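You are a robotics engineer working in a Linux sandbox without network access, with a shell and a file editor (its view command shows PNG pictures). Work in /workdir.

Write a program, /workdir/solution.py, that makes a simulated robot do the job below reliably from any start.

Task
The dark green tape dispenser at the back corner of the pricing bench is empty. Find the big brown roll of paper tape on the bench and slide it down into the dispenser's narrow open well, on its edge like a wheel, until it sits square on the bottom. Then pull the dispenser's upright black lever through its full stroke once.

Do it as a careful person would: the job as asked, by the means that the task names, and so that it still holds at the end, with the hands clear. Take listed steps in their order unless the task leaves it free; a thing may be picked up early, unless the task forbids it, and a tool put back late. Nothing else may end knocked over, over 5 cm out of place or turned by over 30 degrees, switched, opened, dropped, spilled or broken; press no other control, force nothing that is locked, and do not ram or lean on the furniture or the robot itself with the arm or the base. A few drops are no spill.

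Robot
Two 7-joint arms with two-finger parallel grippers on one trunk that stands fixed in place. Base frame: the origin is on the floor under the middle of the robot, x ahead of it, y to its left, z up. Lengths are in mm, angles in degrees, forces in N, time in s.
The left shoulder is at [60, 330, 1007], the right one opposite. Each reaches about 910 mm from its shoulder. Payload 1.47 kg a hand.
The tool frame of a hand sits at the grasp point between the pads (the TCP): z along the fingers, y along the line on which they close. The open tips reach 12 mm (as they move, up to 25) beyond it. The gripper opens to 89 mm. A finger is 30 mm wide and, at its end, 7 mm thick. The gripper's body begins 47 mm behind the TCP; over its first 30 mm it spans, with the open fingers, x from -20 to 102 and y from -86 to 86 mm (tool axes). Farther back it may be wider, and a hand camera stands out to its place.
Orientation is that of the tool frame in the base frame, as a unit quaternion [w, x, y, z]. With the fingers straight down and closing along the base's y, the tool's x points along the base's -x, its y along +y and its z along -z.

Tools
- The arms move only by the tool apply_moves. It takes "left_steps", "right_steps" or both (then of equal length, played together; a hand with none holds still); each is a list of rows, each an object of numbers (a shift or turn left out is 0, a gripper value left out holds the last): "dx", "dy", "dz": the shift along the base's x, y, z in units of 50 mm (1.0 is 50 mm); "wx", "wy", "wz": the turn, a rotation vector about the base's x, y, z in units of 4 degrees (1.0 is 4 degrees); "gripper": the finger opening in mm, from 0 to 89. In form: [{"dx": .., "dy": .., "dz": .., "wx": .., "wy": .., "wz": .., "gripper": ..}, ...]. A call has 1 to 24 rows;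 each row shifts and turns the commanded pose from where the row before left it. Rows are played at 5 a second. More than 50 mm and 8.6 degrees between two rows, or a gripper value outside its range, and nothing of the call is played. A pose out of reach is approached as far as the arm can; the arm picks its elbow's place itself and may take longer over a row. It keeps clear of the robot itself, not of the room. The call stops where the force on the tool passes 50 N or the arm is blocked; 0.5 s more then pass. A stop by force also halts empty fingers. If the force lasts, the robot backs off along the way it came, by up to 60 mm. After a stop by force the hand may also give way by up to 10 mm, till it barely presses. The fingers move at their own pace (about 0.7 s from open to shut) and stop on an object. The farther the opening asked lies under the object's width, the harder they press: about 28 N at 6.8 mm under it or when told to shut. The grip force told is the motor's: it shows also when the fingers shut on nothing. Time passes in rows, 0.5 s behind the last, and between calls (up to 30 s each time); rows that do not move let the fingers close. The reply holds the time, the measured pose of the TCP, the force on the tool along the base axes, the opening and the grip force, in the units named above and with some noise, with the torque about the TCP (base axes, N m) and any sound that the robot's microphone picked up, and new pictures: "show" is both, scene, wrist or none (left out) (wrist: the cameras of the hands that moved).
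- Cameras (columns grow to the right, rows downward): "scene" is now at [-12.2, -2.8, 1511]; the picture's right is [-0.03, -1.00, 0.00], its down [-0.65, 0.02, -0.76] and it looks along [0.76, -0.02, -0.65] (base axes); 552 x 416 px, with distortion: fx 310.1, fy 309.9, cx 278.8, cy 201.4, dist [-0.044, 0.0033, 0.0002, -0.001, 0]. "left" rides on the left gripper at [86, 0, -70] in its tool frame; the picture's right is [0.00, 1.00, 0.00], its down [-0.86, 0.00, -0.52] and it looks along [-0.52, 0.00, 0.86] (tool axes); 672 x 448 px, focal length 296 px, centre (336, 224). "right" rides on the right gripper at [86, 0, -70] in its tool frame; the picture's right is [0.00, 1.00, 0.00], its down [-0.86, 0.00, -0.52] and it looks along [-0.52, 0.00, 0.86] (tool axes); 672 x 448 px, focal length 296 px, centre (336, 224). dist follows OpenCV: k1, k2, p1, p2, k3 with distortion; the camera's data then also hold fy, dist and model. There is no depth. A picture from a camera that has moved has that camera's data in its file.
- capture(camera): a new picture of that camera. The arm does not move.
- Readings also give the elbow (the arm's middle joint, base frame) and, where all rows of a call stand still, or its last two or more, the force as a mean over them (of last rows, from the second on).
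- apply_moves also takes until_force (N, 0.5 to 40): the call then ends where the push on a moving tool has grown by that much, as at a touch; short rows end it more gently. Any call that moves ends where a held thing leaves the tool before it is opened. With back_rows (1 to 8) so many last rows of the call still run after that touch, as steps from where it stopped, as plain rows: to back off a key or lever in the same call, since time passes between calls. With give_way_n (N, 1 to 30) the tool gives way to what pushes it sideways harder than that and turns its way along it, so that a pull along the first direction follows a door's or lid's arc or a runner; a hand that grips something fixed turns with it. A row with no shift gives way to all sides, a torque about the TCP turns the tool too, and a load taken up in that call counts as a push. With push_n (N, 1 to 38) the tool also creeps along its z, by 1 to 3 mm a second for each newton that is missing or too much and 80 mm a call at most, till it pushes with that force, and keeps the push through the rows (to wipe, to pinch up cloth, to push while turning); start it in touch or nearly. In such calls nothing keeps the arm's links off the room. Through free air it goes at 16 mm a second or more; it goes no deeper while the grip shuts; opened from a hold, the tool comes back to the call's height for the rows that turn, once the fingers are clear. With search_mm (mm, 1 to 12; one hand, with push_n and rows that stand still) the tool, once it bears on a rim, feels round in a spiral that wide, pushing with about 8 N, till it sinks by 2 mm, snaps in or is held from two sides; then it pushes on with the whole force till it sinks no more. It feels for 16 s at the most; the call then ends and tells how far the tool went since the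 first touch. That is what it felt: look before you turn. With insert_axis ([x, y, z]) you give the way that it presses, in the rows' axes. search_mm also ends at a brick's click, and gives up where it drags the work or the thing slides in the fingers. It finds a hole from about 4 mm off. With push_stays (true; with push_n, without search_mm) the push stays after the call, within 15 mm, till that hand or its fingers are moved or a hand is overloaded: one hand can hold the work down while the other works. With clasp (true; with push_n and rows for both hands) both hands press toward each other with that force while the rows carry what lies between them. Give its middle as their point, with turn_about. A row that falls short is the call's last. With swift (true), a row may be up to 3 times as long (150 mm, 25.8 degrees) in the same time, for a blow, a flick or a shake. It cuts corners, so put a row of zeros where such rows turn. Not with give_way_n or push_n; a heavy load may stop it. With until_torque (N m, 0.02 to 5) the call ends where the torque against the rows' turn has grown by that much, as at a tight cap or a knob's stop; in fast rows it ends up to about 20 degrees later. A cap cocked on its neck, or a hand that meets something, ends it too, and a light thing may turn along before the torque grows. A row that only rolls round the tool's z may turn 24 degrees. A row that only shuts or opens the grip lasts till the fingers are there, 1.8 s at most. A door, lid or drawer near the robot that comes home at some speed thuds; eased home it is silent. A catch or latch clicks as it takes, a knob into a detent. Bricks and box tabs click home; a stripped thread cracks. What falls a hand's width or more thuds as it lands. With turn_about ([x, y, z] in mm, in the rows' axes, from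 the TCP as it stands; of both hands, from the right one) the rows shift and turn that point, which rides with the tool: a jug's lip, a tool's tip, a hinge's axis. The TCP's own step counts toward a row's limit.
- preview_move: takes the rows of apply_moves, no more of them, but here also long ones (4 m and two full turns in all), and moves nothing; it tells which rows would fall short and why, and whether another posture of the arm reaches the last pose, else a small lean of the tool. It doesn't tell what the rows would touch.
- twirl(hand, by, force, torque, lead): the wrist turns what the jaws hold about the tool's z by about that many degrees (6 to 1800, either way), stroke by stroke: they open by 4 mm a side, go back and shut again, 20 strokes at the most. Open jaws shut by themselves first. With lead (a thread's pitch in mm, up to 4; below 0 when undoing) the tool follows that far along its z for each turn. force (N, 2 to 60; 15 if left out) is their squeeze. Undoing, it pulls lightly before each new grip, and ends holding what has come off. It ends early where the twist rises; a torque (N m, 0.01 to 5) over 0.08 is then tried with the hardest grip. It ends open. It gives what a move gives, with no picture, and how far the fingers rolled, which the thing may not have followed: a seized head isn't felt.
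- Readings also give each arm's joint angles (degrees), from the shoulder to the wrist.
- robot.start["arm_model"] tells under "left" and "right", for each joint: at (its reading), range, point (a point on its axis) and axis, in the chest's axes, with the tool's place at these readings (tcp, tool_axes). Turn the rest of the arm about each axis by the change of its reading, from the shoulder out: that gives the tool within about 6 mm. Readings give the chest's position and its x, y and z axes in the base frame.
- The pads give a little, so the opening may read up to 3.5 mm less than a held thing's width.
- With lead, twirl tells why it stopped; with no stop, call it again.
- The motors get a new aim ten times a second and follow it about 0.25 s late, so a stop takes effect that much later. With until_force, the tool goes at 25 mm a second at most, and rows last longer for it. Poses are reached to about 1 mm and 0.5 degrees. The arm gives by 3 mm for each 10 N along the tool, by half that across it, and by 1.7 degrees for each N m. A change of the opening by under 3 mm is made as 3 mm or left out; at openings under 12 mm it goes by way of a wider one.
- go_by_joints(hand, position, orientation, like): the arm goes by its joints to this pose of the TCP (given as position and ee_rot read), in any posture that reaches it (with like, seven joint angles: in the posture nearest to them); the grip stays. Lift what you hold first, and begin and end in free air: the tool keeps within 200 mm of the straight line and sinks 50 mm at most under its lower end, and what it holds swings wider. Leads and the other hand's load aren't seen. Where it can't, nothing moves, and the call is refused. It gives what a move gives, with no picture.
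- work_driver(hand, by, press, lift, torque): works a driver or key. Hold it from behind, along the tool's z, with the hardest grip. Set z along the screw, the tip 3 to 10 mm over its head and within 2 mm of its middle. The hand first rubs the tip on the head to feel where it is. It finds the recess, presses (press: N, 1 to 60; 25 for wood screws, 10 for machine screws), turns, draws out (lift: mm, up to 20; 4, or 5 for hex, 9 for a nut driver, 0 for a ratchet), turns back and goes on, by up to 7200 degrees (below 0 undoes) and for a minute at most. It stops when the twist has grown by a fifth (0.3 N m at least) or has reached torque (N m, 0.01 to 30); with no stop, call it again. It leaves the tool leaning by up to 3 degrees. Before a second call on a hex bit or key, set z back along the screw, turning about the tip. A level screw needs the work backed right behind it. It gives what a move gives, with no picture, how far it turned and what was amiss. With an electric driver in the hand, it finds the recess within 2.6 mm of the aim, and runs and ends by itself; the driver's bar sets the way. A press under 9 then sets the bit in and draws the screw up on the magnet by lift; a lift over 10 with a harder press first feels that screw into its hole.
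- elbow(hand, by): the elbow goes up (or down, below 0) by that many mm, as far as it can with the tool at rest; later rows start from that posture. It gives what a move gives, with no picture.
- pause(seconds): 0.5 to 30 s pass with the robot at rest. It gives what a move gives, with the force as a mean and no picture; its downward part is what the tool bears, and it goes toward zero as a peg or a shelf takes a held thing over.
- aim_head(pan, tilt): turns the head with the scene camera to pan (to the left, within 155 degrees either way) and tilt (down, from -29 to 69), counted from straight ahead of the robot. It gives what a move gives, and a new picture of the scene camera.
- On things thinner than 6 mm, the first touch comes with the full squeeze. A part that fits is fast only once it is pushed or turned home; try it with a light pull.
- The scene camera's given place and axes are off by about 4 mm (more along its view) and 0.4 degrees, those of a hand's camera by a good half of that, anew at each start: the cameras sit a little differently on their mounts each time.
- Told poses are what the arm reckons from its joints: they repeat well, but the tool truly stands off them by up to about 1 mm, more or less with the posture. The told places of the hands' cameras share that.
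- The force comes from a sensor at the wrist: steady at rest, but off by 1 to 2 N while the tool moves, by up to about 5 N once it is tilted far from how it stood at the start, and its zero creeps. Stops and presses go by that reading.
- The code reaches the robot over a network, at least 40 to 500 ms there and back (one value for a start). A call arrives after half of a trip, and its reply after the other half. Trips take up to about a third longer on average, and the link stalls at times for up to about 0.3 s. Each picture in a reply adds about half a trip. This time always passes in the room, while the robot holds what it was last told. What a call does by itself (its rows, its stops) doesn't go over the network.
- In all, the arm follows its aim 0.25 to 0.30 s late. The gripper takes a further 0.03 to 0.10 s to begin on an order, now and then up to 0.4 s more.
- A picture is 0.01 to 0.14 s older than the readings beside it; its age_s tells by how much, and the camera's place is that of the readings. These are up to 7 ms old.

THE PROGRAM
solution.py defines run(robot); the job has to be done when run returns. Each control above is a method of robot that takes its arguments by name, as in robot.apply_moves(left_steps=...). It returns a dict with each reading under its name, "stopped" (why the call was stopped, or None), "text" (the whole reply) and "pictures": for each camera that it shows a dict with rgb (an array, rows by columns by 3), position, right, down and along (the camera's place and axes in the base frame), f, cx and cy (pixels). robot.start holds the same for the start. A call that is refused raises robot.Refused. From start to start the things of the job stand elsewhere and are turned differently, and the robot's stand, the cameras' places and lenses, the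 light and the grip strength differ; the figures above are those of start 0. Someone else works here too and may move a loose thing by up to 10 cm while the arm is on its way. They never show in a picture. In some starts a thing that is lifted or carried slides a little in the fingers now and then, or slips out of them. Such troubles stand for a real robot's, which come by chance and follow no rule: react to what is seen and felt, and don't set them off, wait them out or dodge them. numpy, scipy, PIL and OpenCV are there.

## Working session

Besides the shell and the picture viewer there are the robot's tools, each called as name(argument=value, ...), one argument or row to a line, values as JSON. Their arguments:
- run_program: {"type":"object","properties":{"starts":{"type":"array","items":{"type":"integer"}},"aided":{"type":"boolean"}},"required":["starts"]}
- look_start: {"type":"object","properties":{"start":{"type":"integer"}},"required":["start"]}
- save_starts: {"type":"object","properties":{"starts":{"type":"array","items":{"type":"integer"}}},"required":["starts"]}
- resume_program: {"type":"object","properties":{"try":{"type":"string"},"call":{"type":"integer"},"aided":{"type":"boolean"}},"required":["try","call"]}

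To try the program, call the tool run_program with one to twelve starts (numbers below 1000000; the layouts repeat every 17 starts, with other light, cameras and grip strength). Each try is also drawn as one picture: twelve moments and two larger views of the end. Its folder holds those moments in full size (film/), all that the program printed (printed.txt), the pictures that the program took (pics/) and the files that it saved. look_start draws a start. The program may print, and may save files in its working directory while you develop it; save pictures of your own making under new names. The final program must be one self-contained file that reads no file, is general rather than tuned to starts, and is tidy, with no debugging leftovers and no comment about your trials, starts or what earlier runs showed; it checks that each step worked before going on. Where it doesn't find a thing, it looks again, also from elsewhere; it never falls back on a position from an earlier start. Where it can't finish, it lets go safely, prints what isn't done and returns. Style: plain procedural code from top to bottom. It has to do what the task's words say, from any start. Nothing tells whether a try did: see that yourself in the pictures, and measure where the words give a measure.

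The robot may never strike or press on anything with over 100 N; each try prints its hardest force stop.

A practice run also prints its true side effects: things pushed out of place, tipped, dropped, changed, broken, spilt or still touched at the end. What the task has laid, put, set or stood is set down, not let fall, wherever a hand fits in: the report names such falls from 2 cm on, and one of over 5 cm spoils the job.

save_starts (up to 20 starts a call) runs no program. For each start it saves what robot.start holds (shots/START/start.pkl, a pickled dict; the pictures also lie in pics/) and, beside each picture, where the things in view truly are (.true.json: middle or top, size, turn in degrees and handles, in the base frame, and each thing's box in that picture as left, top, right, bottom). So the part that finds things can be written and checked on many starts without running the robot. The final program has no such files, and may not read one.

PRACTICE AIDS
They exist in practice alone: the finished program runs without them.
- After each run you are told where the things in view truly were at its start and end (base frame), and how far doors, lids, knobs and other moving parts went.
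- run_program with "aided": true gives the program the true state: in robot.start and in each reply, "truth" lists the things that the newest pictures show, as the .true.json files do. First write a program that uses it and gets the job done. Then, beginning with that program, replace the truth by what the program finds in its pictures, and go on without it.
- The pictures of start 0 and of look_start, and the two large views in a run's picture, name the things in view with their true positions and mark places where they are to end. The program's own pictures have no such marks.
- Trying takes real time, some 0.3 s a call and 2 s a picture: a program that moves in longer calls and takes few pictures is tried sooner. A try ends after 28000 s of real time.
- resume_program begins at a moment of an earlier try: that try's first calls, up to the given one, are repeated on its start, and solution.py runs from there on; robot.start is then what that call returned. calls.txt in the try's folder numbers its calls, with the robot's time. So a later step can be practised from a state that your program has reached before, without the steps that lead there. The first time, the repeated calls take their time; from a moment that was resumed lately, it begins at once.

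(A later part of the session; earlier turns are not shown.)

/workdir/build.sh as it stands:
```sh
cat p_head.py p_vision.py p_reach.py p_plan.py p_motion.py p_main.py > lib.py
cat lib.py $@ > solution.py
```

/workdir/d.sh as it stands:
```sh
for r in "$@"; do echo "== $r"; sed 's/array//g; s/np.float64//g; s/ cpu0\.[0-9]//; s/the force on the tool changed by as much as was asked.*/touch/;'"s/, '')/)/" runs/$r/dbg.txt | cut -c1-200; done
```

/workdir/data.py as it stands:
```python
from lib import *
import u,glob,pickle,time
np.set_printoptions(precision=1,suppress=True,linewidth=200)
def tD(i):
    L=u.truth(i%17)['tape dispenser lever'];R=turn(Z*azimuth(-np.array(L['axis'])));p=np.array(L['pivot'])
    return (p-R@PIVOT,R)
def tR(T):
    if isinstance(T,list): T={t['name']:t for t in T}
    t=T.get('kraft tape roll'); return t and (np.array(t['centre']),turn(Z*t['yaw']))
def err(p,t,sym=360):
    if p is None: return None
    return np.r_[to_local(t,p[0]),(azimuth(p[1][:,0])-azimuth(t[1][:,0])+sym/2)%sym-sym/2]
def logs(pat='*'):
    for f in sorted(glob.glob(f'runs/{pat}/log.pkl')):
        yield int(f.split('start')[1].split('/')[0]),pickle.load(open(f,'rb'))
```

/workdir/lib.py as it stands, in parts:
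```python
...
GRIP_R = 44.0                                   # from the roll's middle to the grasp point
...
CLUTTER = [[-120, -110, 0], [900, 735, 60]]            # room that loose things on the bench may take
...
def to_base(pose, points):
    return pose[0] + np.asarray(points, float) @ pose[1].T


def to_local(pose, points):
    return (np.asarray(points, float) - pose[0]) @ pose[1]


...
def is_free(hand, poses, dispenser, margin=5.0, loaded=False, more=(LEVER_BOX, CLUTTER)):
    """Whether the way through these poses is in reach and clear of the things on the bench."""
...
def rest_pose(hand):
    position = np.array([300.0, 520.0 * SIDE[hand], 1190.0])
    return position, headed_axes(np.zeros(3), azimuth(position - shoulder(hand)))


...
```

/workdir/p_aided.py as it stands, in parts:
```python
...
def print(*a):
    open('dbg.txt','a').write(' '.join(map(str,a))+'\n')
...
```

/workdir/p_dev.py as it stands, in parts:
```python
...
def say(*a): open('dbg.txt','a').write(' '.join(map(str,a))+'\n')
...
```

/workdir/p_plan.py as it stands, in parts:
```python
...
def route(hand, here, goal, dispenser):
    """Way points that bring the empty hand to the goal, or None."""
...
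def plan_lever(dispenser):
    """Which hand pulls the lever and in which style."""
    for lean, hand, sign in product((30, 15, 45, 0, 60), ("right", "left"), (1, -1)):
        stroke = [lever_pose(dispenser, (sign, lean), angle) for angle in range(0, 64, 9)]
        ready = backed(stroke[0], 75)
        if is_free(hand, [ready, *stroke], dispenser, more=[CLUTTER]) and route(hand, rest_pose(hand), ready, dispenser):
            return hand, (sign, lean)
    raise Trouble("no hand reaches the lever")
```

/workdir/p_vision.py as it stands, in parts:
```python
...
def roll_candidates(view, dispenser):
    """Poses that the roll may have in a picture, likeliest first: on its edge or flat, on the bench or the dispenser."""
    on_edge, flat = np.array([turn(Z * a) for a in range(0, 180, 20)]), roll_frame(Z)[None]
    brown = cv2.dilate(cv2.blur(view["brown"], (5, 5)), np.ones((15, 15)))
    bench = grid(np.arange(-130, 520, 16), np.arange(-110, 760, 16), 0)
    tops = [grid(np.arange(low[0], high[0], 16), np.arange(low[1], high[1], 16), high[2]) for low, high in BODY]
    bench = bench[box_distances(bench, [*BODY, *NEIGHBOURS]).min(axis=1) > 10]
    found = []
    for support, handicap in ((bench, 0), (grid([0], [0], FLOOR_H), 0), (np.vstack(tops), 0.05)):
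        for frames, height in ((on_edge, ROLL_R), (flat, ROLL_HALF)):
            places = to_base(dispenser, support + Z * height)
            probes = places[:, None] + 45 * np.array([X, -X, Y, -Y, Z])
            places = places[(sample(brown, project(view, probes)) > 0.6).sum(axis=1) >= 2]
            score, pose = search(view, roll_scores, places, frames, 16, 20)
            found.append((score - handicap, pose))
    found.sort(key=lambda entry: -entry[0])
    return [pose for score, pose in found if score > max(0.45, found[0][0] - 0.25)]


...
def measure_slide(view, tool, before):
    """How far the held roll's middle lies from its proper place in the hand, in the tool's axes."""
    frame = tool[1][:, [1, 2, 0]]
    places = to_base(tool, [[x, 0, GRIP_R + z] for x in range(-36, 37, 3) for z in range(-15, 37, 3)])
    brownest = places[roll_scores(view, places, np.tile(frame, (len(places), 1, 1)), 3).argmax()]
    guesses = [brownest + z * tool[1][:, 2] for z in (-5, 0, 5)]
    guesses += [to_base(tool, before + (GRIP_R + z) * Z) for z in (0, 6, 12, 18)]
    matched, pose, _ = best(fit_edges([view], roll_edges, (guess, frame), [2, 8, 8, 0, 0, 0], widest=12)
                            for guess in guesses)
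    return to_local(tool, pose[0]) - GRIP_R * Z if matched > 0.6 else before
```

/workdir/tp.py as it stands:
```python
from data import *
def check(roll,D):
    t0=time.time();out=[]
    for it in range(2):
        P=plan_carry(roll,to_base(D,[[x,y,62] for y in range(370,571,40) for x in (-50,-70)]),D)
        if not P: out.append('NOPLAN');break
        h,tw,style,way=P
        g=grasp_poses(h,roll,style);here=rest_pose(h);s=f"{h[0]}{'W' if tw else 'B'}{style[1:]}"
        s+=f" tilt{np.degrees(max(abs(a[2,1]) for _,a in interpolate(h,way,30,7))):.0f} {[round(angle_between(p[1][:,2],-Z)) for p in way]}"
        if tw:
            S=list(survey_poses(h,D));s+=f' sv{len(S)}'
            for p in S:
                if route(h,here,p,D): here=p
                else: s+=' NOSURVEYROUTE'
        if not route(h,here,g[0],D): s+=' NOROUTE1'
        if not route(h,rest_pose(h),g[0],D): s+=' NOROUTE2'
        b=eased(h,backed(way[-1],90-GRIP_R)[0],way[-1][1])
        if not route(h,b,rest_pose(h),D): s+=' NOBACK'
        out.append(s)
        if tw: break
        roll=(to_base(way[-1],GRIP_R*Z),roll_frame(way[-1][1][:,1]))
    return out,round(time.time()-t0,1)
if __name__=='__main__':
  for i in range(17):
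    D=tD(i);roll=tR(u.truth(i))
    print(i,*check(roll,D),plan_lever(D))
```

```bash
cd /workdir && sh d.sh 010_start33 010_start84 | cut -c1-170
```

```text
== 010_start33
16.1 locate_dispenser (([ 484.5, -183.6,  850. ]), (135.0)) err [-2.6  0.3  0. ]
19.5 roll_candidates (([764.4, 184.4, 912. ]), (178.0)) true (([770., 183., 912.]), -9.0, 0)
19.5 plan_carry left False (-10, 11) cpu2.0
28.3 measure_roll (([769.2, 183.9, 912. ]), (171.3)) true (([770., 183., 912.]), -9.0, 0)
28.3 take_roll False 88.8 0.1
28.3 plan_carry left False (0, 17) cpu2.0
34.1 measure_roll (([769.4, 183.9, 912. ]), (171.2)) true (([770., 183., 912.]), -9.0, 0)
37.8 measure_roll (([769.4, 183.8, 912. ]), (171.3)) true (([770., 183., 912.]), -9.0, 0)
47.4 take_roll True 49.6 27.7
54.0 measure_slide [-3.  -1.   0.5] true [-3.3  0.2  0.7] mid [ 709.2  115.2 1001.3]
60.9 lower True [ 1.4  1.1 -0.5] [0.0, -0.3, -2.0] 49.6 [12.8, 37.3, 10.8, 69.5, -12.0, 64.9, 29.7]
62.1 measure_slide [-3.1 -1.4 -0. ] true [-3.5 -0.7 -0.1] mid [712.4 114.7 912. ]
62.1 carry_roll True 49.6
69.2 measure_roll (([716.4, 114.9, 912. ]), (94.6)) true (([715., 114., 911.]), -85.0, 7)
69.2 sits_in_well False
69.2 plan_carry right True (30, 0)
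90.2 survey right (([ 486.7, -185.4,  849.8]), (135.1)) err [ 0.2  0.5 -0.2] [ 1.6 -0.1 -5.5  0.2  0.1 -0. ]
97.1 measure_roll (([715.4, 114.6, 911.8]), (94.8)) true (([715., 114., 911.]), -85.0, 7)
100.6 measure_roll (([715.5, 114.5, 911.8]), (94.8)) true (([715., 114., 911.]), -85.0, 7)
108.6 take_roll True 49.6 28.3
113.3 measure_slide [-0.8 -0.2  1.3] true [-1.4  0.6  1.5] mid [ 672.8  -19.1 1067.4]
118.7 measure_slide [-0.5 -0.4  0.9] true [-0.5  0.2  1.4] mid [ 486.6 -186.6 1028.5]
126.2 lower True [ 0.  -1.9 -0.1] [-0.4, -0.2, -2.1] 49.6 [-10.0, -4.0, 27.7, 120.6, 2.3, 62.9, -28.7]
127.4 measure_slide [-0.2 -0.3  1.1] true [-1.   0.5  0.7] mid [ 486.9 -186.9  923.6]
127.4 carry_roll True 49.6
134.7 measure_roll (([ 486.9, -187.2,  923.8]), (135.3)) true (([ 487., -188.,  924.]), -45.0, 23)
134.7 sits_in_well True
134.7 plan_lever left (-1, 30)
176.9 stroke_lever 50.9/11 51.7/11 52.7/12 53.6/11 54.6/11 55.7/12 56.6/12 57.9/12 58.7/12 59.6/12 59.9/15 60.0/18
== 010_start84
15.3 locate_dispenser (([ 484.4, -182.5,  850. ]), (135.3)) err [-3.4  1.   0. ]
18.1 roll_candidates (([763.3, 186.4, 912. ]), (173.0)) true (([770., 183., 912.]), -9.0, 0)
18.1 plan_carry left False (-10, 11) cpu2.0
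26.4 measure_roll (([765.1, 188.9, 912. ]), (171.5)) true (([770., 183., 912.]), -9.0, 0)
30.3 measure_roll (([766.1, 188.4, 912. ]), (171.6)) true (([770., 183., 912.]), -9.0, 0)
38.6 take_roll True 50.4 27.8
47.8 measure_slide [-3.7 -4.5  2.6] true [-6.7  0.5  2.5] mid [706.5 121.3 999.5]
54.2 lower True [1.4 0.3 0.1] [-0.1, 0.0, -2.1] 49.9 [7.5, 38.5, 19.8, 68.3, -18.5, 67.0, 33.6]
55.2 measure_slide [-3.5 -5.   2.3] true [-6.3  0.4  2.2] mid [710.3 116.7 912.4]
55.2 carry_roll True 49.9
61.4 measure_roll (([692.3, 114.1, 912. ]), (95.7)) true (([690., 109., 912.]), -84.0, 35)
61.4 sits_in_well False
61.4 plan_carry right True (30, 0)
80.6 survey right (([ 486.3, -185.7,  849.9]), (135.0)) err [ 0.1  0.  -0.1] [ 0.3  0.5 -1.1  0.1  0.1  0. ]
87.1 measure_roll (([689.5, 109. , 911.9]), (95.3)) true (([690., 109., 912.]), -84.0, 35)
90.0 measure_roll (([689.7, 109. , 911.9]), (95.4)) true (([690., 109., 912.]), -84.0, 35)
97.1 take_roll True 49.7 28.0
   ! 100.1 right [665.3, -0.1, 1096.3] [0.3, -0.5, 0.1] 0.0 ['stopped in row 12 (right hand): the held thing left the tool; the commanded pose is now the measured one']
100.1 carry_roll False 0.0
106.6 measure_roll None true (([870., 176., 912.]), -52.0, 161)
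106.6 sits_in_well False
113.5 roll_candidates (([862.1, 178.3, 912. ]), (128.0)) true (([870., 176., 912.]), -52.0, 161)
113.5 plan_carry left False (50, 0) cpu1.1
121.4 measure_roll (([869.2, 182.3, 911.9]), (128.0)) true (([870., 176., 912.]), -52.0, 161)
121.4 take_roll False 88.3 0.1
121.4 plan_carry left False (50, 0) cpu1.1
124.8 measure_roll (([869.6, 182.1, 911.9]), (128.0)) true (([870., 176., 912.]), -52.0, 161)
128.5 measure_roll (([869.6, 182.1, 911.9]), (127.9)) true (([870., 176., 912.]), -52.0, 161)
135.4 take_roll True 50.4 27.2
139.9 measure_slide [-1.3 -4.7 -0.7] true [-3.9  0.6 -0.6] mid [ 706.8  120.5 1001.4]
146.0 lower True [-0.2  0.   1.6] [-0.5, 0.0, -2.0] 49.7 [-11.2, 28.0, 39.9, 98.1, -49.8, 41.4, 59.4]
147.1 measure_slide [-1.2 -4.6 -0.7] true [-4.1  0.3 -0.2] mid [708.9 116.1 913.8]
147.1 carry_roll True 49.7
153.3 measure_roll (([705.7, 115.6, 911.9]), (95.2)) true (([703., 110., 912.]), -85.0, 138)
153.3 sits_in_well False
153.3 plan_carry right True (30, 0)
164.4 measure_roll (([703. , 110.4, 911.9]), (95.0)) true (([703., 110., 912.]), -85.0, 138)
167.3 measure_roll (([703.4, 110.1, 911.9]), (94.8)) true (([703., 110., 912.]), -85.0, 138)
174.8 take_roll True 49.9 27.7
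   ! 176.8 right [674.5, 74.4, 1058.9] [0.3, 0.2, -0.5] 0.0 ['stopped in row 8 (right hand): the held thing left the tool; the commanded pose is now the measured one']
176.8 carry_roll False 0.0
183.1 measure_roll (([705.4, 115.8, 911.9]), (95.0)) true (([705., 115., 912.]), -85.0, 135)
183.1 sits_in_well False
183.1 plan_carry right True (30, 0)
186.7 measure_roll (([704.4, 114.9, 911.9]), (95.1)) true (([705., 115., 912.]), -85.0, 135)
189.6 measure_roll (([704.2, 115.1, 911.9]), (95.2)) true (([705., 115., 912.]), -85.0, 135)
197.5 take_roll True 49.7 28.2
201.8 measure_slide [-4.1  0.3  4. ] true [-4.3  0.4  4.3] mid [ 669.9  -20.9 1062.3]
206.3 measure_slide [-3.2 -0.1  7.7] true [-3.4 -0.1  7.6] mid [ 486.2 -184.9 1022.9]
213.1 lower True [-0.6 -0.3  0.3] [0.5, 0.1, -3.0] 49.9 [-58.0, -12.7, 72.3, 119.1, 13.5, 65.6, -37.1]
214.1 measure_slide [-3.1  0.2  7.4] true [-3.1  0.   7.9] mid [ 486.1 -186.2  924.5]
214.1 carry_roll True 49.9
220.2 measure_roll (([ 490.1, -182. ,  923.9]), (135.0)) true (([ 489., -183.,  923.]), -45.0, 97)
220.2 sits_in_well True
220.2 plan_lever left (-1, 30)
256.3 stroke_lever 52.6/6 53.7/5 54.5/7 55.7/7 56.6/6 57.7/7 58.9/7 59.6/7 60.1/9 60.1/12
```

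View /workdir/runs/010_start84/film.png

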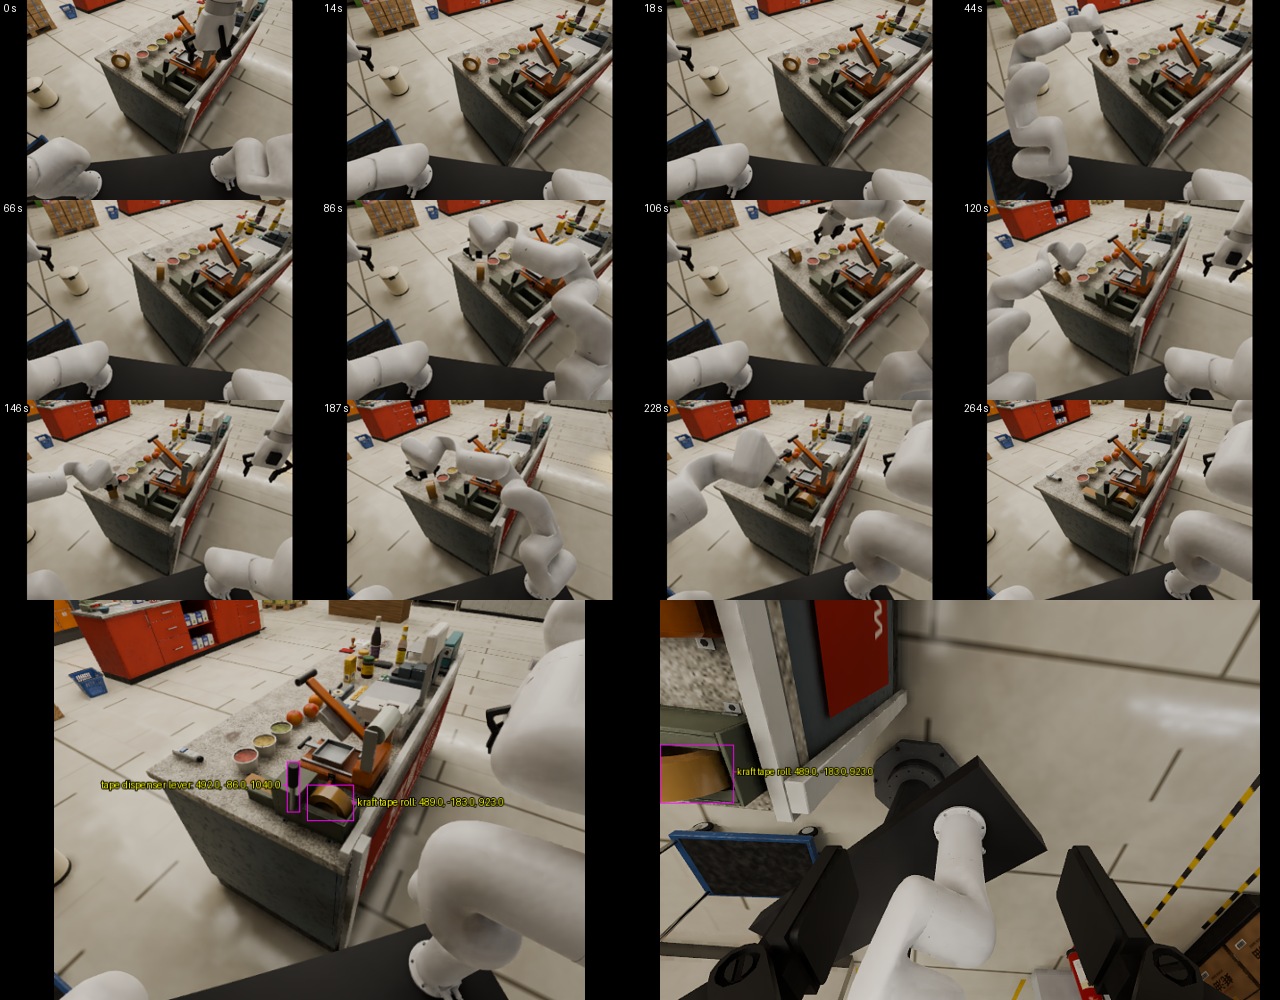

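```bash
cd /workdir && python - <<'E'
s=open('p_vision.py').read()
s=s.replace('''    return to_local(tool, pose[0]) - GRIP_R * Z if matched > 0.6 else before''','''    return to_local(tool, pose[0]) * [1, 0, 1] - GRIP_R * Z if matched > 0.6 else before''')
s=s.replace('''"""Poses that the roll may have in a picture, likeliest first: on its edge or flat, on the bench or the dispenser."""''','''"""The roll's likely poses in a picture, best first: on its edge or flat, on the bench or the dispenser."""''')
open('p_vision.py','w').write(s)
s=open('p_plan.py').read()
s=s.replace('''        if is_free(hand, [ready, *stroke], dispenser, more=[CLUTTER]) and route(hand, rest_pose(hand), ready, dispenser):
''','''        if (is_free(hand, [ready, *stroke], dispenser, more=[CLUTTER])
                and route(hand, rest_pose(hand), ready, dispenser)):
''')
open('p_plan.py','w').write(s)
E
cat > p_offset.py <<'E'
_survey=survey;DONE=[]
def survey(robot,now,hand,D):
    D=_survey(robot,now,hand,D)
    if not DONE:
        DONE.append(1)
        k=int(abs(D[0][0])*7)%4
        off=[[7,0,0],[-7,0,0],[14,0,0],[0,12,0]][k]
        say('OFFSET',off);return (to_base(D,off),D[1])
    return D
E
sh build.sh p_dev.py p_offset.py
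```

```text
(no output)
```

run_program(
  starts=[17,20,22,23,29,30],
  aided=true,
)

```text
start 17: the program ran to its end; ended at 261 s after 123 calls; force stops 0; side effects: none; picture: runs/011_start17/film.png
truly, at the start (base frame, mm): kraft tape roll middle [498.0, 255.0, 912.0], turned 10.0 degrees; tape dispenser lever middle [508.0, -213.0, 1040.0], turned to -0.0 degrees (shut 0.0, open 60.0)
truly, at the end (base frame, mm): kraft tape roll middle [575.0, -293.0, 924.0], turned 0.0 degrees; tape dispenser lever middle [508.0, -213.0, 1040.0], turned to -0.0 degrees (shut 0.0, open 60.0)
truly, parts that move: tape dispenser lever turns from 0 (shut) to 60 (open) degrees: -0 at the start, -0 to 60 on the way, -0 at the end; thermometer read key slides from 0 (shut) to 3 (open) mm: -0 at the start, -0 to -0 on the way, -0 at the end; tub sealer press lever turns from 0 (shut) to 35 (open) degrees: -0 at the start, -0 to -0 on the way, -0 at the end; tub sealer carriage slides from 0 (shut) to 120 (open) mm: 0 at the start, 0 to 0 on the way, 0 at the end; tub sealer power switch turns from -25 (shut) to 25 (open) degrees: -25 at the start, -25 to -25 on the way, -25 at the end; pricing bench fourth bay top drawer slides from 0 (shut) to 336 (open) mm: 0 at the start, 0 to 0 on the way, 0 at the end
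Done: the roll sits in the well and the lever went through its stroke once.

start 20: the program ran to its end; ended at 260 s after 128 calls; force stops 0; side effects: none; picture: runs/011_start20/film.png
truly, at the start (base frame, mm): kraft tape roll middle [350.0, 321.0, 911.0], turned -10.0 degrees; tape dispenser lever middle [358.0, -63.0, 1040.0], turned to -0.0 degrees (shut 0.0, open 60.0); cabbage pickle tub middle [535.0, 260.0, 880.0], turned 180.0 degrees; tub sealer press lever middle [680.0, -23.0, 1068.0], turned to -0.0 degrees (shut 0.0, open 35.0)
truly, at the end (base frame, mm): kraft tape roll middle [426.0, -140.0, 924.0], turned 0.0 degrees; tape dispenser lever middle [358.0, -63.0, 1040.0], turned to -0.0 degrees (shut 0.0, open 60.0); thermometer read key middle [440.0, 495.0, 881.0], slid to -0.0 (shut 0.0, open 3.0); infrared thermometer middle [440.0, 477.0, 864.0], turned 180.0 degrees
truly, parts that move: tape dispenser lever turns from 0 (shut) to 60 (open) degrees: -0 at the start, -0 to 60 on the way, -0 at the end; tub sealer press lever turns from 0 (shut) to 35 (open) degrees: -0 at the start, -0 to -0 on the way, -0 at the end; thermometer read key slides from 0 (shut) to 3 (open) mm: -0 at the start, -0 to -0 on the way, -0 at the end; tub sealer power switch turns from -25 (shut) to 25 (open) degrees: -25 at the start, -25 to -25 on the way, -25 at the end; tub sealer carriage slides from 0 (shut) to 120 (open) mm: 0 at the start, 0 to 0 on the way, 0 at the end
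Done: the roll sits in the well and the lever went through its stroke once.

start 22: the program ran to its end; ended at 279 s after 157 calls; force stops 0; side effects: none; picture: runs/011_start22/film.png
truly, at the start (base frame, mm): kraft tape roll middle [546.0, 435.0, 912.0], turned 87.0 degrees; tape dispenser lever middle [358.0, -63.0, 1040.0], turned to -0.0 degrees (shut 0.0, open 60.0); tub sealer press lever middle [680.0, -23.0, 1068.0], turned to -0.0 degrees (shut 0.0, open 35.0)
truly, at the end (base frame, mm): kraft tape roll middle [423.0, -138.0, 924.0], turned 180.0 degrees; tape dispenser lever middle [358.0, -63.0, 1040.0], turned to -0.0 degrees (shut 0.0, open 60.0); thermometer read key middle [440.0, 495.0, 881.0], slid to -0.0 (shut 0.0, open 3.0); infrared thermometer middle [440.0, 477.0, 864.0], turned 180.0 degrees
truly, parts that move: tape dispenser lever turns from 0 (shut) to 60 (open) degrees: -0 at the start, -0 to 60 on the way, -0 at the end; tub sealer press lever turns from 0 (shut) to 35 (open) degrees: -0 at the start, -0 to -0 on the way, -0 at the end; thermometer read key slides from 0 (shut) to 3 (open) mm: -0 at the start, -0 to -0 on the way, -0 at the end; tub sealer power switch turns from -25 (shut) to 25 (open) degrees: -25 at the start, -25 to -25 on the way, -25 at the end; tub sealer carriage slides from 0 (shut) to 120 (open) mm: 0 at the start, 0 to 0 on the way, 0 at the end
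Done: the roll sits in the well and the lever went through its stroke once.

start 23: the program ran to its end; ended at 296 s after 141 calls; force stops 0; side effects: none; picture: runs/011_start23/film.png
truly, at the start (base frame, mm): kraft tape roll middle [338.0, 435.0, 912.0], turned -5.0 degrees; tape dispenser lever middle [358.0, -63.0, 1040.0], turned to -0.0 degrees (shut 0.0, open 60.0); cabbage pickle tub middle [498.0, 260.0, 880.0], turned -180.0 degrees; tub sealer press lever middle [680.0, -23.0, 1068.0], turned to -0.0 degrees (shut 0.0, open 35.0); tub sealer power switch middle [567.0, -60.0, 871.0], turned to -25.0 degrees (shut -25.0, open 25.0)
truly, at the end (base frame, mm): kraft tape roll middle [425.0, -143.0, 923.0], turned 0.0 degrees; tape dispenser lever middle [358.0, -63.0, 1040.0], turned to -0.0 degrees (shut 0.0, open 60.0); thermometer read key middle [440.0, 495.0, 881.0], slid to -0.0 (shut 0.0, open 3.0); infrared thermometer middle [440.0, 477.0, 864.0], turned -180.0 degrees; cabbage pickle tub middle [498.0, 260.0, 880.0], turned -180.0 degrees
truly, parts that move: tape dispenser lever turns from 0 (shut) to 60 (open) degrees: -0 at the start, -0 to 60 on the way, -0 at the end; tub sealer press lever turns from 0 (shut) to 35 (open) degrees: -0 at the start, -0 to -0 on the way, -0 at the end; tub sealer power switch turns from -25 (shut) to 25 (open) degrees: -25 at the start, -25 to -25 on the way, -25 at the end; thermometer read key slides from 0 (shut) to 3 (open) mm: -0 at the start, -0 to -0 on the way, -0 at the end; tub sealer carriage slides from 0 (shut) to 120 (open) mm: 0 at the start, 0 to 0 on the way, 0 at the end
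Done: the roll sits in the well and the lever went through its stroke once.

start 29: the program ran to its end; ended at 166 s after 82 calls; force stops 0; side effects: none; picture: runs/011_start29/film.png
truly, at the start (base frame, mm): kraft tape roll middle [383.0, 358.0, 912.0], turned 20.0 degrees; tape dispenser lever middle [408.0, -13.0, 1040.0], turned to -0.0 degrees (shut 0.0, open 60.0); cabbage pickle tub middle [512.0, 310.0, 880.0], turned -180.0 degrees; radish pickle tub middle [622.0, 310.0, 880.0], turned -180.0 degrees
truly, at the end (base frame, mm): kraft tape roll middle [475.0, -83.0, 924.0], turned 0.0 degrees; tape dispenser lever middle [408.0, -13.0, 1040.0], turned to -0.0 degrees (shut 0.0, open 60.0); thermometer read key middle [490.0, 545.0, 881.0], slid to -0.0 (shut 0.0, open 3.0); infrared thermometer middle [490.0, 527.0, 864.0], turned -180.0 degrees; cabbage pickle tub middle [512.0, 310.0, 880.0], turned -180.0 degrees
truly, parts that move: tape dispenser lever turns from 0 (shut) to 60 (open) degrees: -0 at the start, -0 to 60 on the way, -0 at the end; thermometer read key slides from 0 (shut) to 3 (open) mm: -0 at the start, -0 to -0 on the way, -0 at the end; tub sealer press lever turns from 0 (shut) to 35 (open) degrees: -0 at the start, -0 to -0 on the way, -0 at the end; tub sealer power switch turns from -25 (shut) to 25 (open) degrees: -25 at the start, -25 to -25 on the way, -25 at the end; tub sealer carriage slides from 0 (shut) to 120 (open) mm: 0 at the start, 0 to 0 on the way, 0 at the end
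Done: the roll sits in the well and the lever went through its stroke once.

start 30: the program ran to its end; ended at 251 s after 140 calls; force stops 0; side effects: none; picture: runs/011_start30/film.png
truly, at the start (base frame, mm): kraft tape roll middle [447.0, 338.0, 912.0], turned 33.0 degrees; tape dispenser lever middle [408.0, -13.0, 1040.0], turned to -0.0 degrees (shut 0.0, open 60.0)
truly, at the end (base frame, mm): kraft tape roll middle [476.0, -84.0, 923.0], turned 0.0 degrees; tape dispenser lever middle [408.0, -13.0, 1040.0], turned to -0.0 degrees (shut 0.0, open 60.0); thermometer read key middle [490.0, 545.0, 881.0], slid to -0.0 (shut 0.0, open 3.0); infrared thermometer middle [490.0, 527.0, 864.0], turned -180.0 degrees
truly, parts that move: tape dispenser lever turns from 0 (shut) to 60 (open) degrees: -0 at the start, -0 to 60 on the way, -0 at the end; thermometer read key slides from 0 (shut) to 3 (open) mm: -0 at the start, -0 to -0 on the way, -0 at the end; tub sealer press lever turns from 0 (shut) to 35 (open) degrees: -0 at the start, -0 to -0 on the way, -0 at the end; tub sealer power switch turns from -25 (shut) to 25 (open) degrees: -25 at the start, -25 to -25 on the way, -25 at the end; tub sealer carriage slides from 0 (shut) to 120 (open) mm: 0 at the start, 0 to 0 on the way, 0 at the end
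Done: the roll sits in the well and the lever went through its stroke once.
```

```bash
cd /workdir && sh d.sh 011_start17 011_start20 011_start22 011_start23 011_start29 011_start30 | grep -E '==|OFFSET|lower|carry_roll|!|survey|stroke' | sed 's/ \[[^]]*\]$//' | cut -c1-130
```

```text
== 011_start17
40.0 survey right (([ 575.9, -288. ,  849.9]), (0.3)) err [ 0.9  0.  -0.1]
OFFSET
78.2 lower True [ 1.8 -4.7 28.2] [0.4, -2.3, -3.4] 49.6
85.5 lower True [ 0.8 -2.1 61.8] [0.1, 0.0, -3.4] 49.6
93.5 lower True [-0.4 -2.2 26. ] [-0.2, -2.9, -1.8] 49.6
102.4 lower True [ 0.8 -0.6 24.3] [0.2, -0.3, -3.3] 49.6
111.6 lower True [ 0.1 -4.3 19.9] [0.2, -0.1, -3.0] 49.6
113.0 carry_roll False 49.6 cpu1.1
129.7 lower True [-0.  -0.3  4.2] [0.0, -0.1, -1.9] 49.6
162.3 survey right (([ 575.9, -288.1,  849.8]), (0.3)) err [ 0.9 -0.1 -0.2]
197.1 lower True [ 2.3 -1.  72.6] [0.0, 0.2, -3.0] 49.6
206.6 lower True [0.  0.1 1.1] [0.1, 0.3, -2.4] 49.6
207.9 carry_roll True 49.6
254.2 stroke_lever 51.5/11 52.3/12 53.5/11 54.5/12 55.6/12 56.5/12 57.7/12 58.6/12 59.4/12 60.1/12 60.1/16
== 011_start20
40.7 survey left (([ 425. , -137.3,  850. ]), (0.0)) err [-0.   0.7  0. ]
OFFSET
77.0 lower True [-0.1  0.1 73. ] [0.3, -0.3, -2.0] 49.6
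82.9 lower True [-0.2 -0.3 72.5] [0.2, -0.7, -2.2] 49.6
89.0 lower True [ 0.2 -0.3 73.4] [0.4, -0.2, -2.7] 49.6
95.2 lower True [-0.9 -0.3 72.4] [0.1, -0.4, -2.4] 49.6
101.4 lower True [-0.3  0.5 72.7] [0.1, 0.0, -2.2] 49.6
102.7 carry_roll False 49.6 cpu1.1
118.3 lower True [1.1 0.9 0.9] [0.5, -0.3, -2.5] 49.6
151.5 survey left (([ 425.3, -137.2,  849.9]), (0.0)) err [ 0.3  0.8 -0.1] [ 0.4  1.9 -1.4 -0.1 -0.1 -0.1] cpu1.1
192.4 lower True [ 0.6 -1.1  0.7] [0.2, -0.1, -2.4] 49.6
193.8 carry_roll True 49.6
247.8 stroke_lever 52.4/15 53.4/16 54.3/17 55.5/15 56.3/16 57.5/15 58.3/17 59.4/17 60.1/18 60.2/25
== 011_start22
40.6 survey left (([ 425.2, -137.8,  849.9]), (0.2)) err [ 0.2  0.2 -0.1]
OFFSET
   ! 61.3 left [542.1, 434.6, 1038.2] [-0.2, 0.3, 0.9] 0.0
61.3 carry_roll False 0.0
   ! 82.8 left [552.0, 435.3, 1042.7] [0.1, 0.1, 0.1] 0.0
82.8 carry_roll False 0.0
117.8 lower True [-0.4  0.1 72.9] [0.1, 0.1, -1.7] 49.7
123.0 lower True [-0.   0.2 73.2] [0.2, 0.1, -1.8] 49.7
128.4 lower True [ 0.2 -0.3 71.7] [0.0, -0.3, -1.0] 49.7
133.6 lower True [ 0.4 -0.5 77.8] [0.0, 0.2, -1.8] 49.7
139.0 lower True [ 0.3 -0.  72.7] [0.2, -0.1, -1.3] 49.7
140.2 carry_roll False 49.7 cpu1.1
155.4 lower True [ 1.2  0.2 11.8] [0.3, 0.2, -2.1] 49.9
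185.0 survey left (([ 425. , -137.9,  850.1]), (0.1)) err [-0.   0.1  0.1]
215.8 lower False [-2.6 -0.6 64.6] [-0.1, 0.6, 0.2] 2.8
215.8 carry_roll False 2.8
267.5 stroke_lever 52.4/10 53.4/11 54.3/11 55.3/10 56.3/10 57.5/12 58.4/11 59.3/11 60.2/12 60.2/19 60.2/26
== 011_start23
45.5 survey left (([ 425.3, -137.1,  850.6]), (0.0)) err [0.3 0.9 0.6]
OFFSET
81.9 lower True [-2.8 -1.9 73.6] [0.0, 0.5, -2.3] 49.9
87.9 lower True [ 0.1 -0.2 78.1] [-0.2, 0.2, -2.2] 49.9
94.3 lower True [-0.2  0.9 72.8] [-0.1, 0.8, -2.0] 49.9
100.8 lower True [-0.  -0.2 72.9] [0.3, 0.7, -2.6] 49.9
107.0 lower True [-0.4 -0.3 77.4] [-0.1, 0.6, -2.7] 49.9
108.4 carry_roll False 49.9 cpu1.1
123.2 lower True [ 1.2  1.3 36.4] [0.5, 0.2, -2.7] 49.9
156.2 survey left (([ 425.2, -137.3,  851.1]), (0.0)) err [0.2 0.7 1.1]
   ! 178.8 left [351.1, 440.3, 1045.9] [0.2, 0.5, 0.2] 0.0
178.8 carry_roll False 0.0
223.3 lower True [0.1 0.2 1.5] [-0.5, 0.1, -2.1] 49.9
224.7 carry_roll True 49.9
283.1 stroke_lever 52.0/15 53.0/15 54.0/15 55.1/15 55.8/15 57.1/15 58.2/16 58.9/16 59.7/16 60.6/19 60.7/24 60.8/30
== 011_start29
38.5 survey left (([474.2, -88.2, 850. ]), (179.9)) err [-0.8 -0.2 -0. ]
OFFSET
69.1 lower True [ 0.1 -2.9 32.1] [-1.0, -2.7, -1.8] 49.9
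76.5 lower True [ 1.1  0.4 34.7] [0.2, -2.7, -1.2] 49.9
85.3 lower True [-0.4 -1.5 11.3] [-0.3, -2.4, -3.4] 49.9
94.4 lower True [0.2 0.6 6.7] [-0.3, -2.7, -3.4] 49.9
104.2 lower True [0.3 0.8 0.4] [-0.4, 0.2, -1.9] 49.9
105.2 carry_roll True 49.9 cpu1.2
151.5 stroke_lever 51.1/31 52.1/31 53.1/32 54.4/30 55.1/33 56.2/33 57.0/33 57.2/36 57.2/39
== 011_start30
38.7 survey left (([475.3, -87.6, 850.2]), (0.1)) err [0.3 0.4 0.2]
OFFSET
   ! 55.2 left [447.7, 323.9, 1050.9] [0.0, 0.3, -0.4] 0.0
55.2 carry_roll False 0.0
88.0 lower True [-0.8 -0.  44. ] [-0.1, -1.2, -3.5] 49.5
93.5 lower True [-0.2 -1.1 70. ] [0.2, -2.4, -2.1] 49.5
99.9 lower True [-0.3  1.1 37. ] [0.6, -1.3, -2.3] 49.5
107.3 lower True [ 0.5 -1.5 28.9] [0.3, -2.4, -2.5] 49.5
115.1 lower True [ 0.4  0.5 24.8] [-0.5, -2.6, -2.2] 49.5
116.1 carry_roll False 49.5 cpu1.1
129.2 lower True [ 0.4  2.  11.2] [0.1, -0.1, -2.8] 49.9
157.8 survey left (([475.2, -87.5, 850.4]), (0.1)) err [0.2 0.5 0.4]
189.2 lower True [ 0.6  2.  -0.3] [-0.1, 0.0, -2.1] 49.9
190.3 carry_roll True 49.9
239.4 stroke_lever 52.2/16 53.1/16 54.1/15 55.2/16 56.1/16 57.3/17 58.0/17 59.1/16 59.9/17 60.4/20 60.4/25
```

```bash
cd /workdir && sh build.sh && python - <<'E'
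import ast,re
s=open('solution.py').read();t=ast.parse(s)
names=[]
for n in t.body:
    if isinstance(n,(ast.FunctionDef,ast.ClassDef)): names.append(n.name)
    elif isinstance(n,ast.Assign):
        for x in ast.walk(n.targets[0]):
            if isinstance(x,ast.Name): names.append(x.id)
    elif isinstance(n,(ast.Import,ast.ImportFrom)): names+= [a.asname or a.name for a in n.names]
loads={x.id for x in ast.walk(t) if isinstance(x,ast.Name) and isinstance(x.ctx,ast.Load)}
print('unused',[n for n in names if n not in loads])
import builtins
for f in t.body:
    if isinstance(f,ast.FunctionDef):
        st={x.id for x in ast.walk(f) if isinstance(x,ast.Name) and isinstance(x.ctx,ast.Store)}|{a.arg for x in ast.walk(f) if isinstance(x,ast.arguments) for a in x.args+x.kwonlyargs+([x.kwarg] if x.kwarg else [])}|{x.name for x in ast.walk(f) if isinstance(x,ast.FunctionDef)}
        ld={x.id for x in ast.walk(f) if isinstance(x,ast.Name) and isinstance(x.ctx,ast.Load)}
        u=st-ld-{'_',f.name};m=ld-st-set(names)-set(dir(builtins))
        if u or m: print(f.name,u,m)
print(len(s.split('\n')),max(map(len,s.split('\n'))))
print([ (m.start(),len(m.group(1))) for m in re.finditer(r'(\n+)(def |class |# ---)',s) if len(m.group(1))!=3 and m.group(2)=='# ---'])
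E
(time python tp.py | tail -20) 2>&1 | cut -c1-160
```

```text
unused ['run']
run set() {'trouble'}
996 119
[]
0 ['rW(20, 0) tilt1 [20, 25, 5, 0, 0, 0, 0] sv3'] 0.1 ('right', (-1, 30))
1 ['lW(0, 0) tilt0 [0, 0, 0, 0, 0, 0, 0] sv3'] 0.0 ('right', (1, 30))
2 ['lB(50, 0) tilt3 [50, 55, 30, 30]', 'rW(30, 0) tilt2 [30, 35, 25, 10, 0, 0, 0] sv3'] 1.3 ('left', (-1, 30))
3 ['lW(0, 0) tilt0 [0, 0, 0, 0, 0, 0, 0] sv3'] 0.0 ('right', (1, 30))
4 ['lB(0, 0) tilt0 [0, 0, 0, 0]', 'rW(0, 0) tilt0 [0, 0, 0, 0, 0, 0, 0] sv3'] 0.2 ('right', (-1, 30))
5 ['lW(0, 0) tilt0 [0, 0, 0, 0, 0, 0, 0] sv3'] 0.1 ('right', (1, 30))
6 ['lW(0, 0) tilt0 [0, 0, 0, 0, 0, 0, 0] sv3'] 0.0 ('right', (1, 30))
7 ['lB(0, 0) tilt0 [0, 0, 0, 0]', 'rW(30, 0) tilt4 [30, 35, 33, 30, 15, 0, 0] sv3'] 0.5 ('right', (-1, 30))
8 ['lW(0, 0) tilt0 [0, 0, 0, 0, 0, 0, 0] sv3'] 0.0 ('right', (1, 30))
9 ['lB(0, 0) tilt1 [0, 5, 0, 0]', 'rW(0, 0) tilt0 [0, 0, 5, 0, 0, 0, 0] sv3'] 0.3 ('right', (-1, 30))
10 ['lB(0, 0) tilt2 [0, 5, 0, 0]', 'rW(0, 0) tilt0 [0, 0, 5, 0, 0, 0, 0] sv3'] 0.3 ('right', (-1, 30))
11 ['lB(10, 0) tilt1 [10, 20, 15, 10]', 'rW(30, 0) tilt2 [30, 35, 20, 5, 0, 0, 0] sv3'] 0.8 ('left', (-1, 30))
12 ['lW(0, 0) tilt0 [0, 0, 0, 0, 0, 0, 0] sv3'] 0.0 ('right', (1, 30))
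13 ['lW(0, 0) tilt0 [0, 0, 0, 0, 0, 0, 0] sv3'] 0.0 ('right', (1, 30))
14 ['lW(0, 0) tilt0 [0, 0, 0, 0, 0, 0, 0] sv3'] 0.1 ('right', (1, 30))
15 ['lW(0, 0) tilt0 [0, 0, 0, 5, 0, 0] sv3'] 0.0 ('right', (1, 30))
16 ['lB(0, 17) tilt0 [17, 17, 15, 10]', 'rW(30, 0) tilt2 [30, 35, 20, 5, 0, 0, 0] sv3'] 2.1 ('left', (-1, 30))

real	0m6.816s
user	0m6.882s
sys	0m0.067s
```

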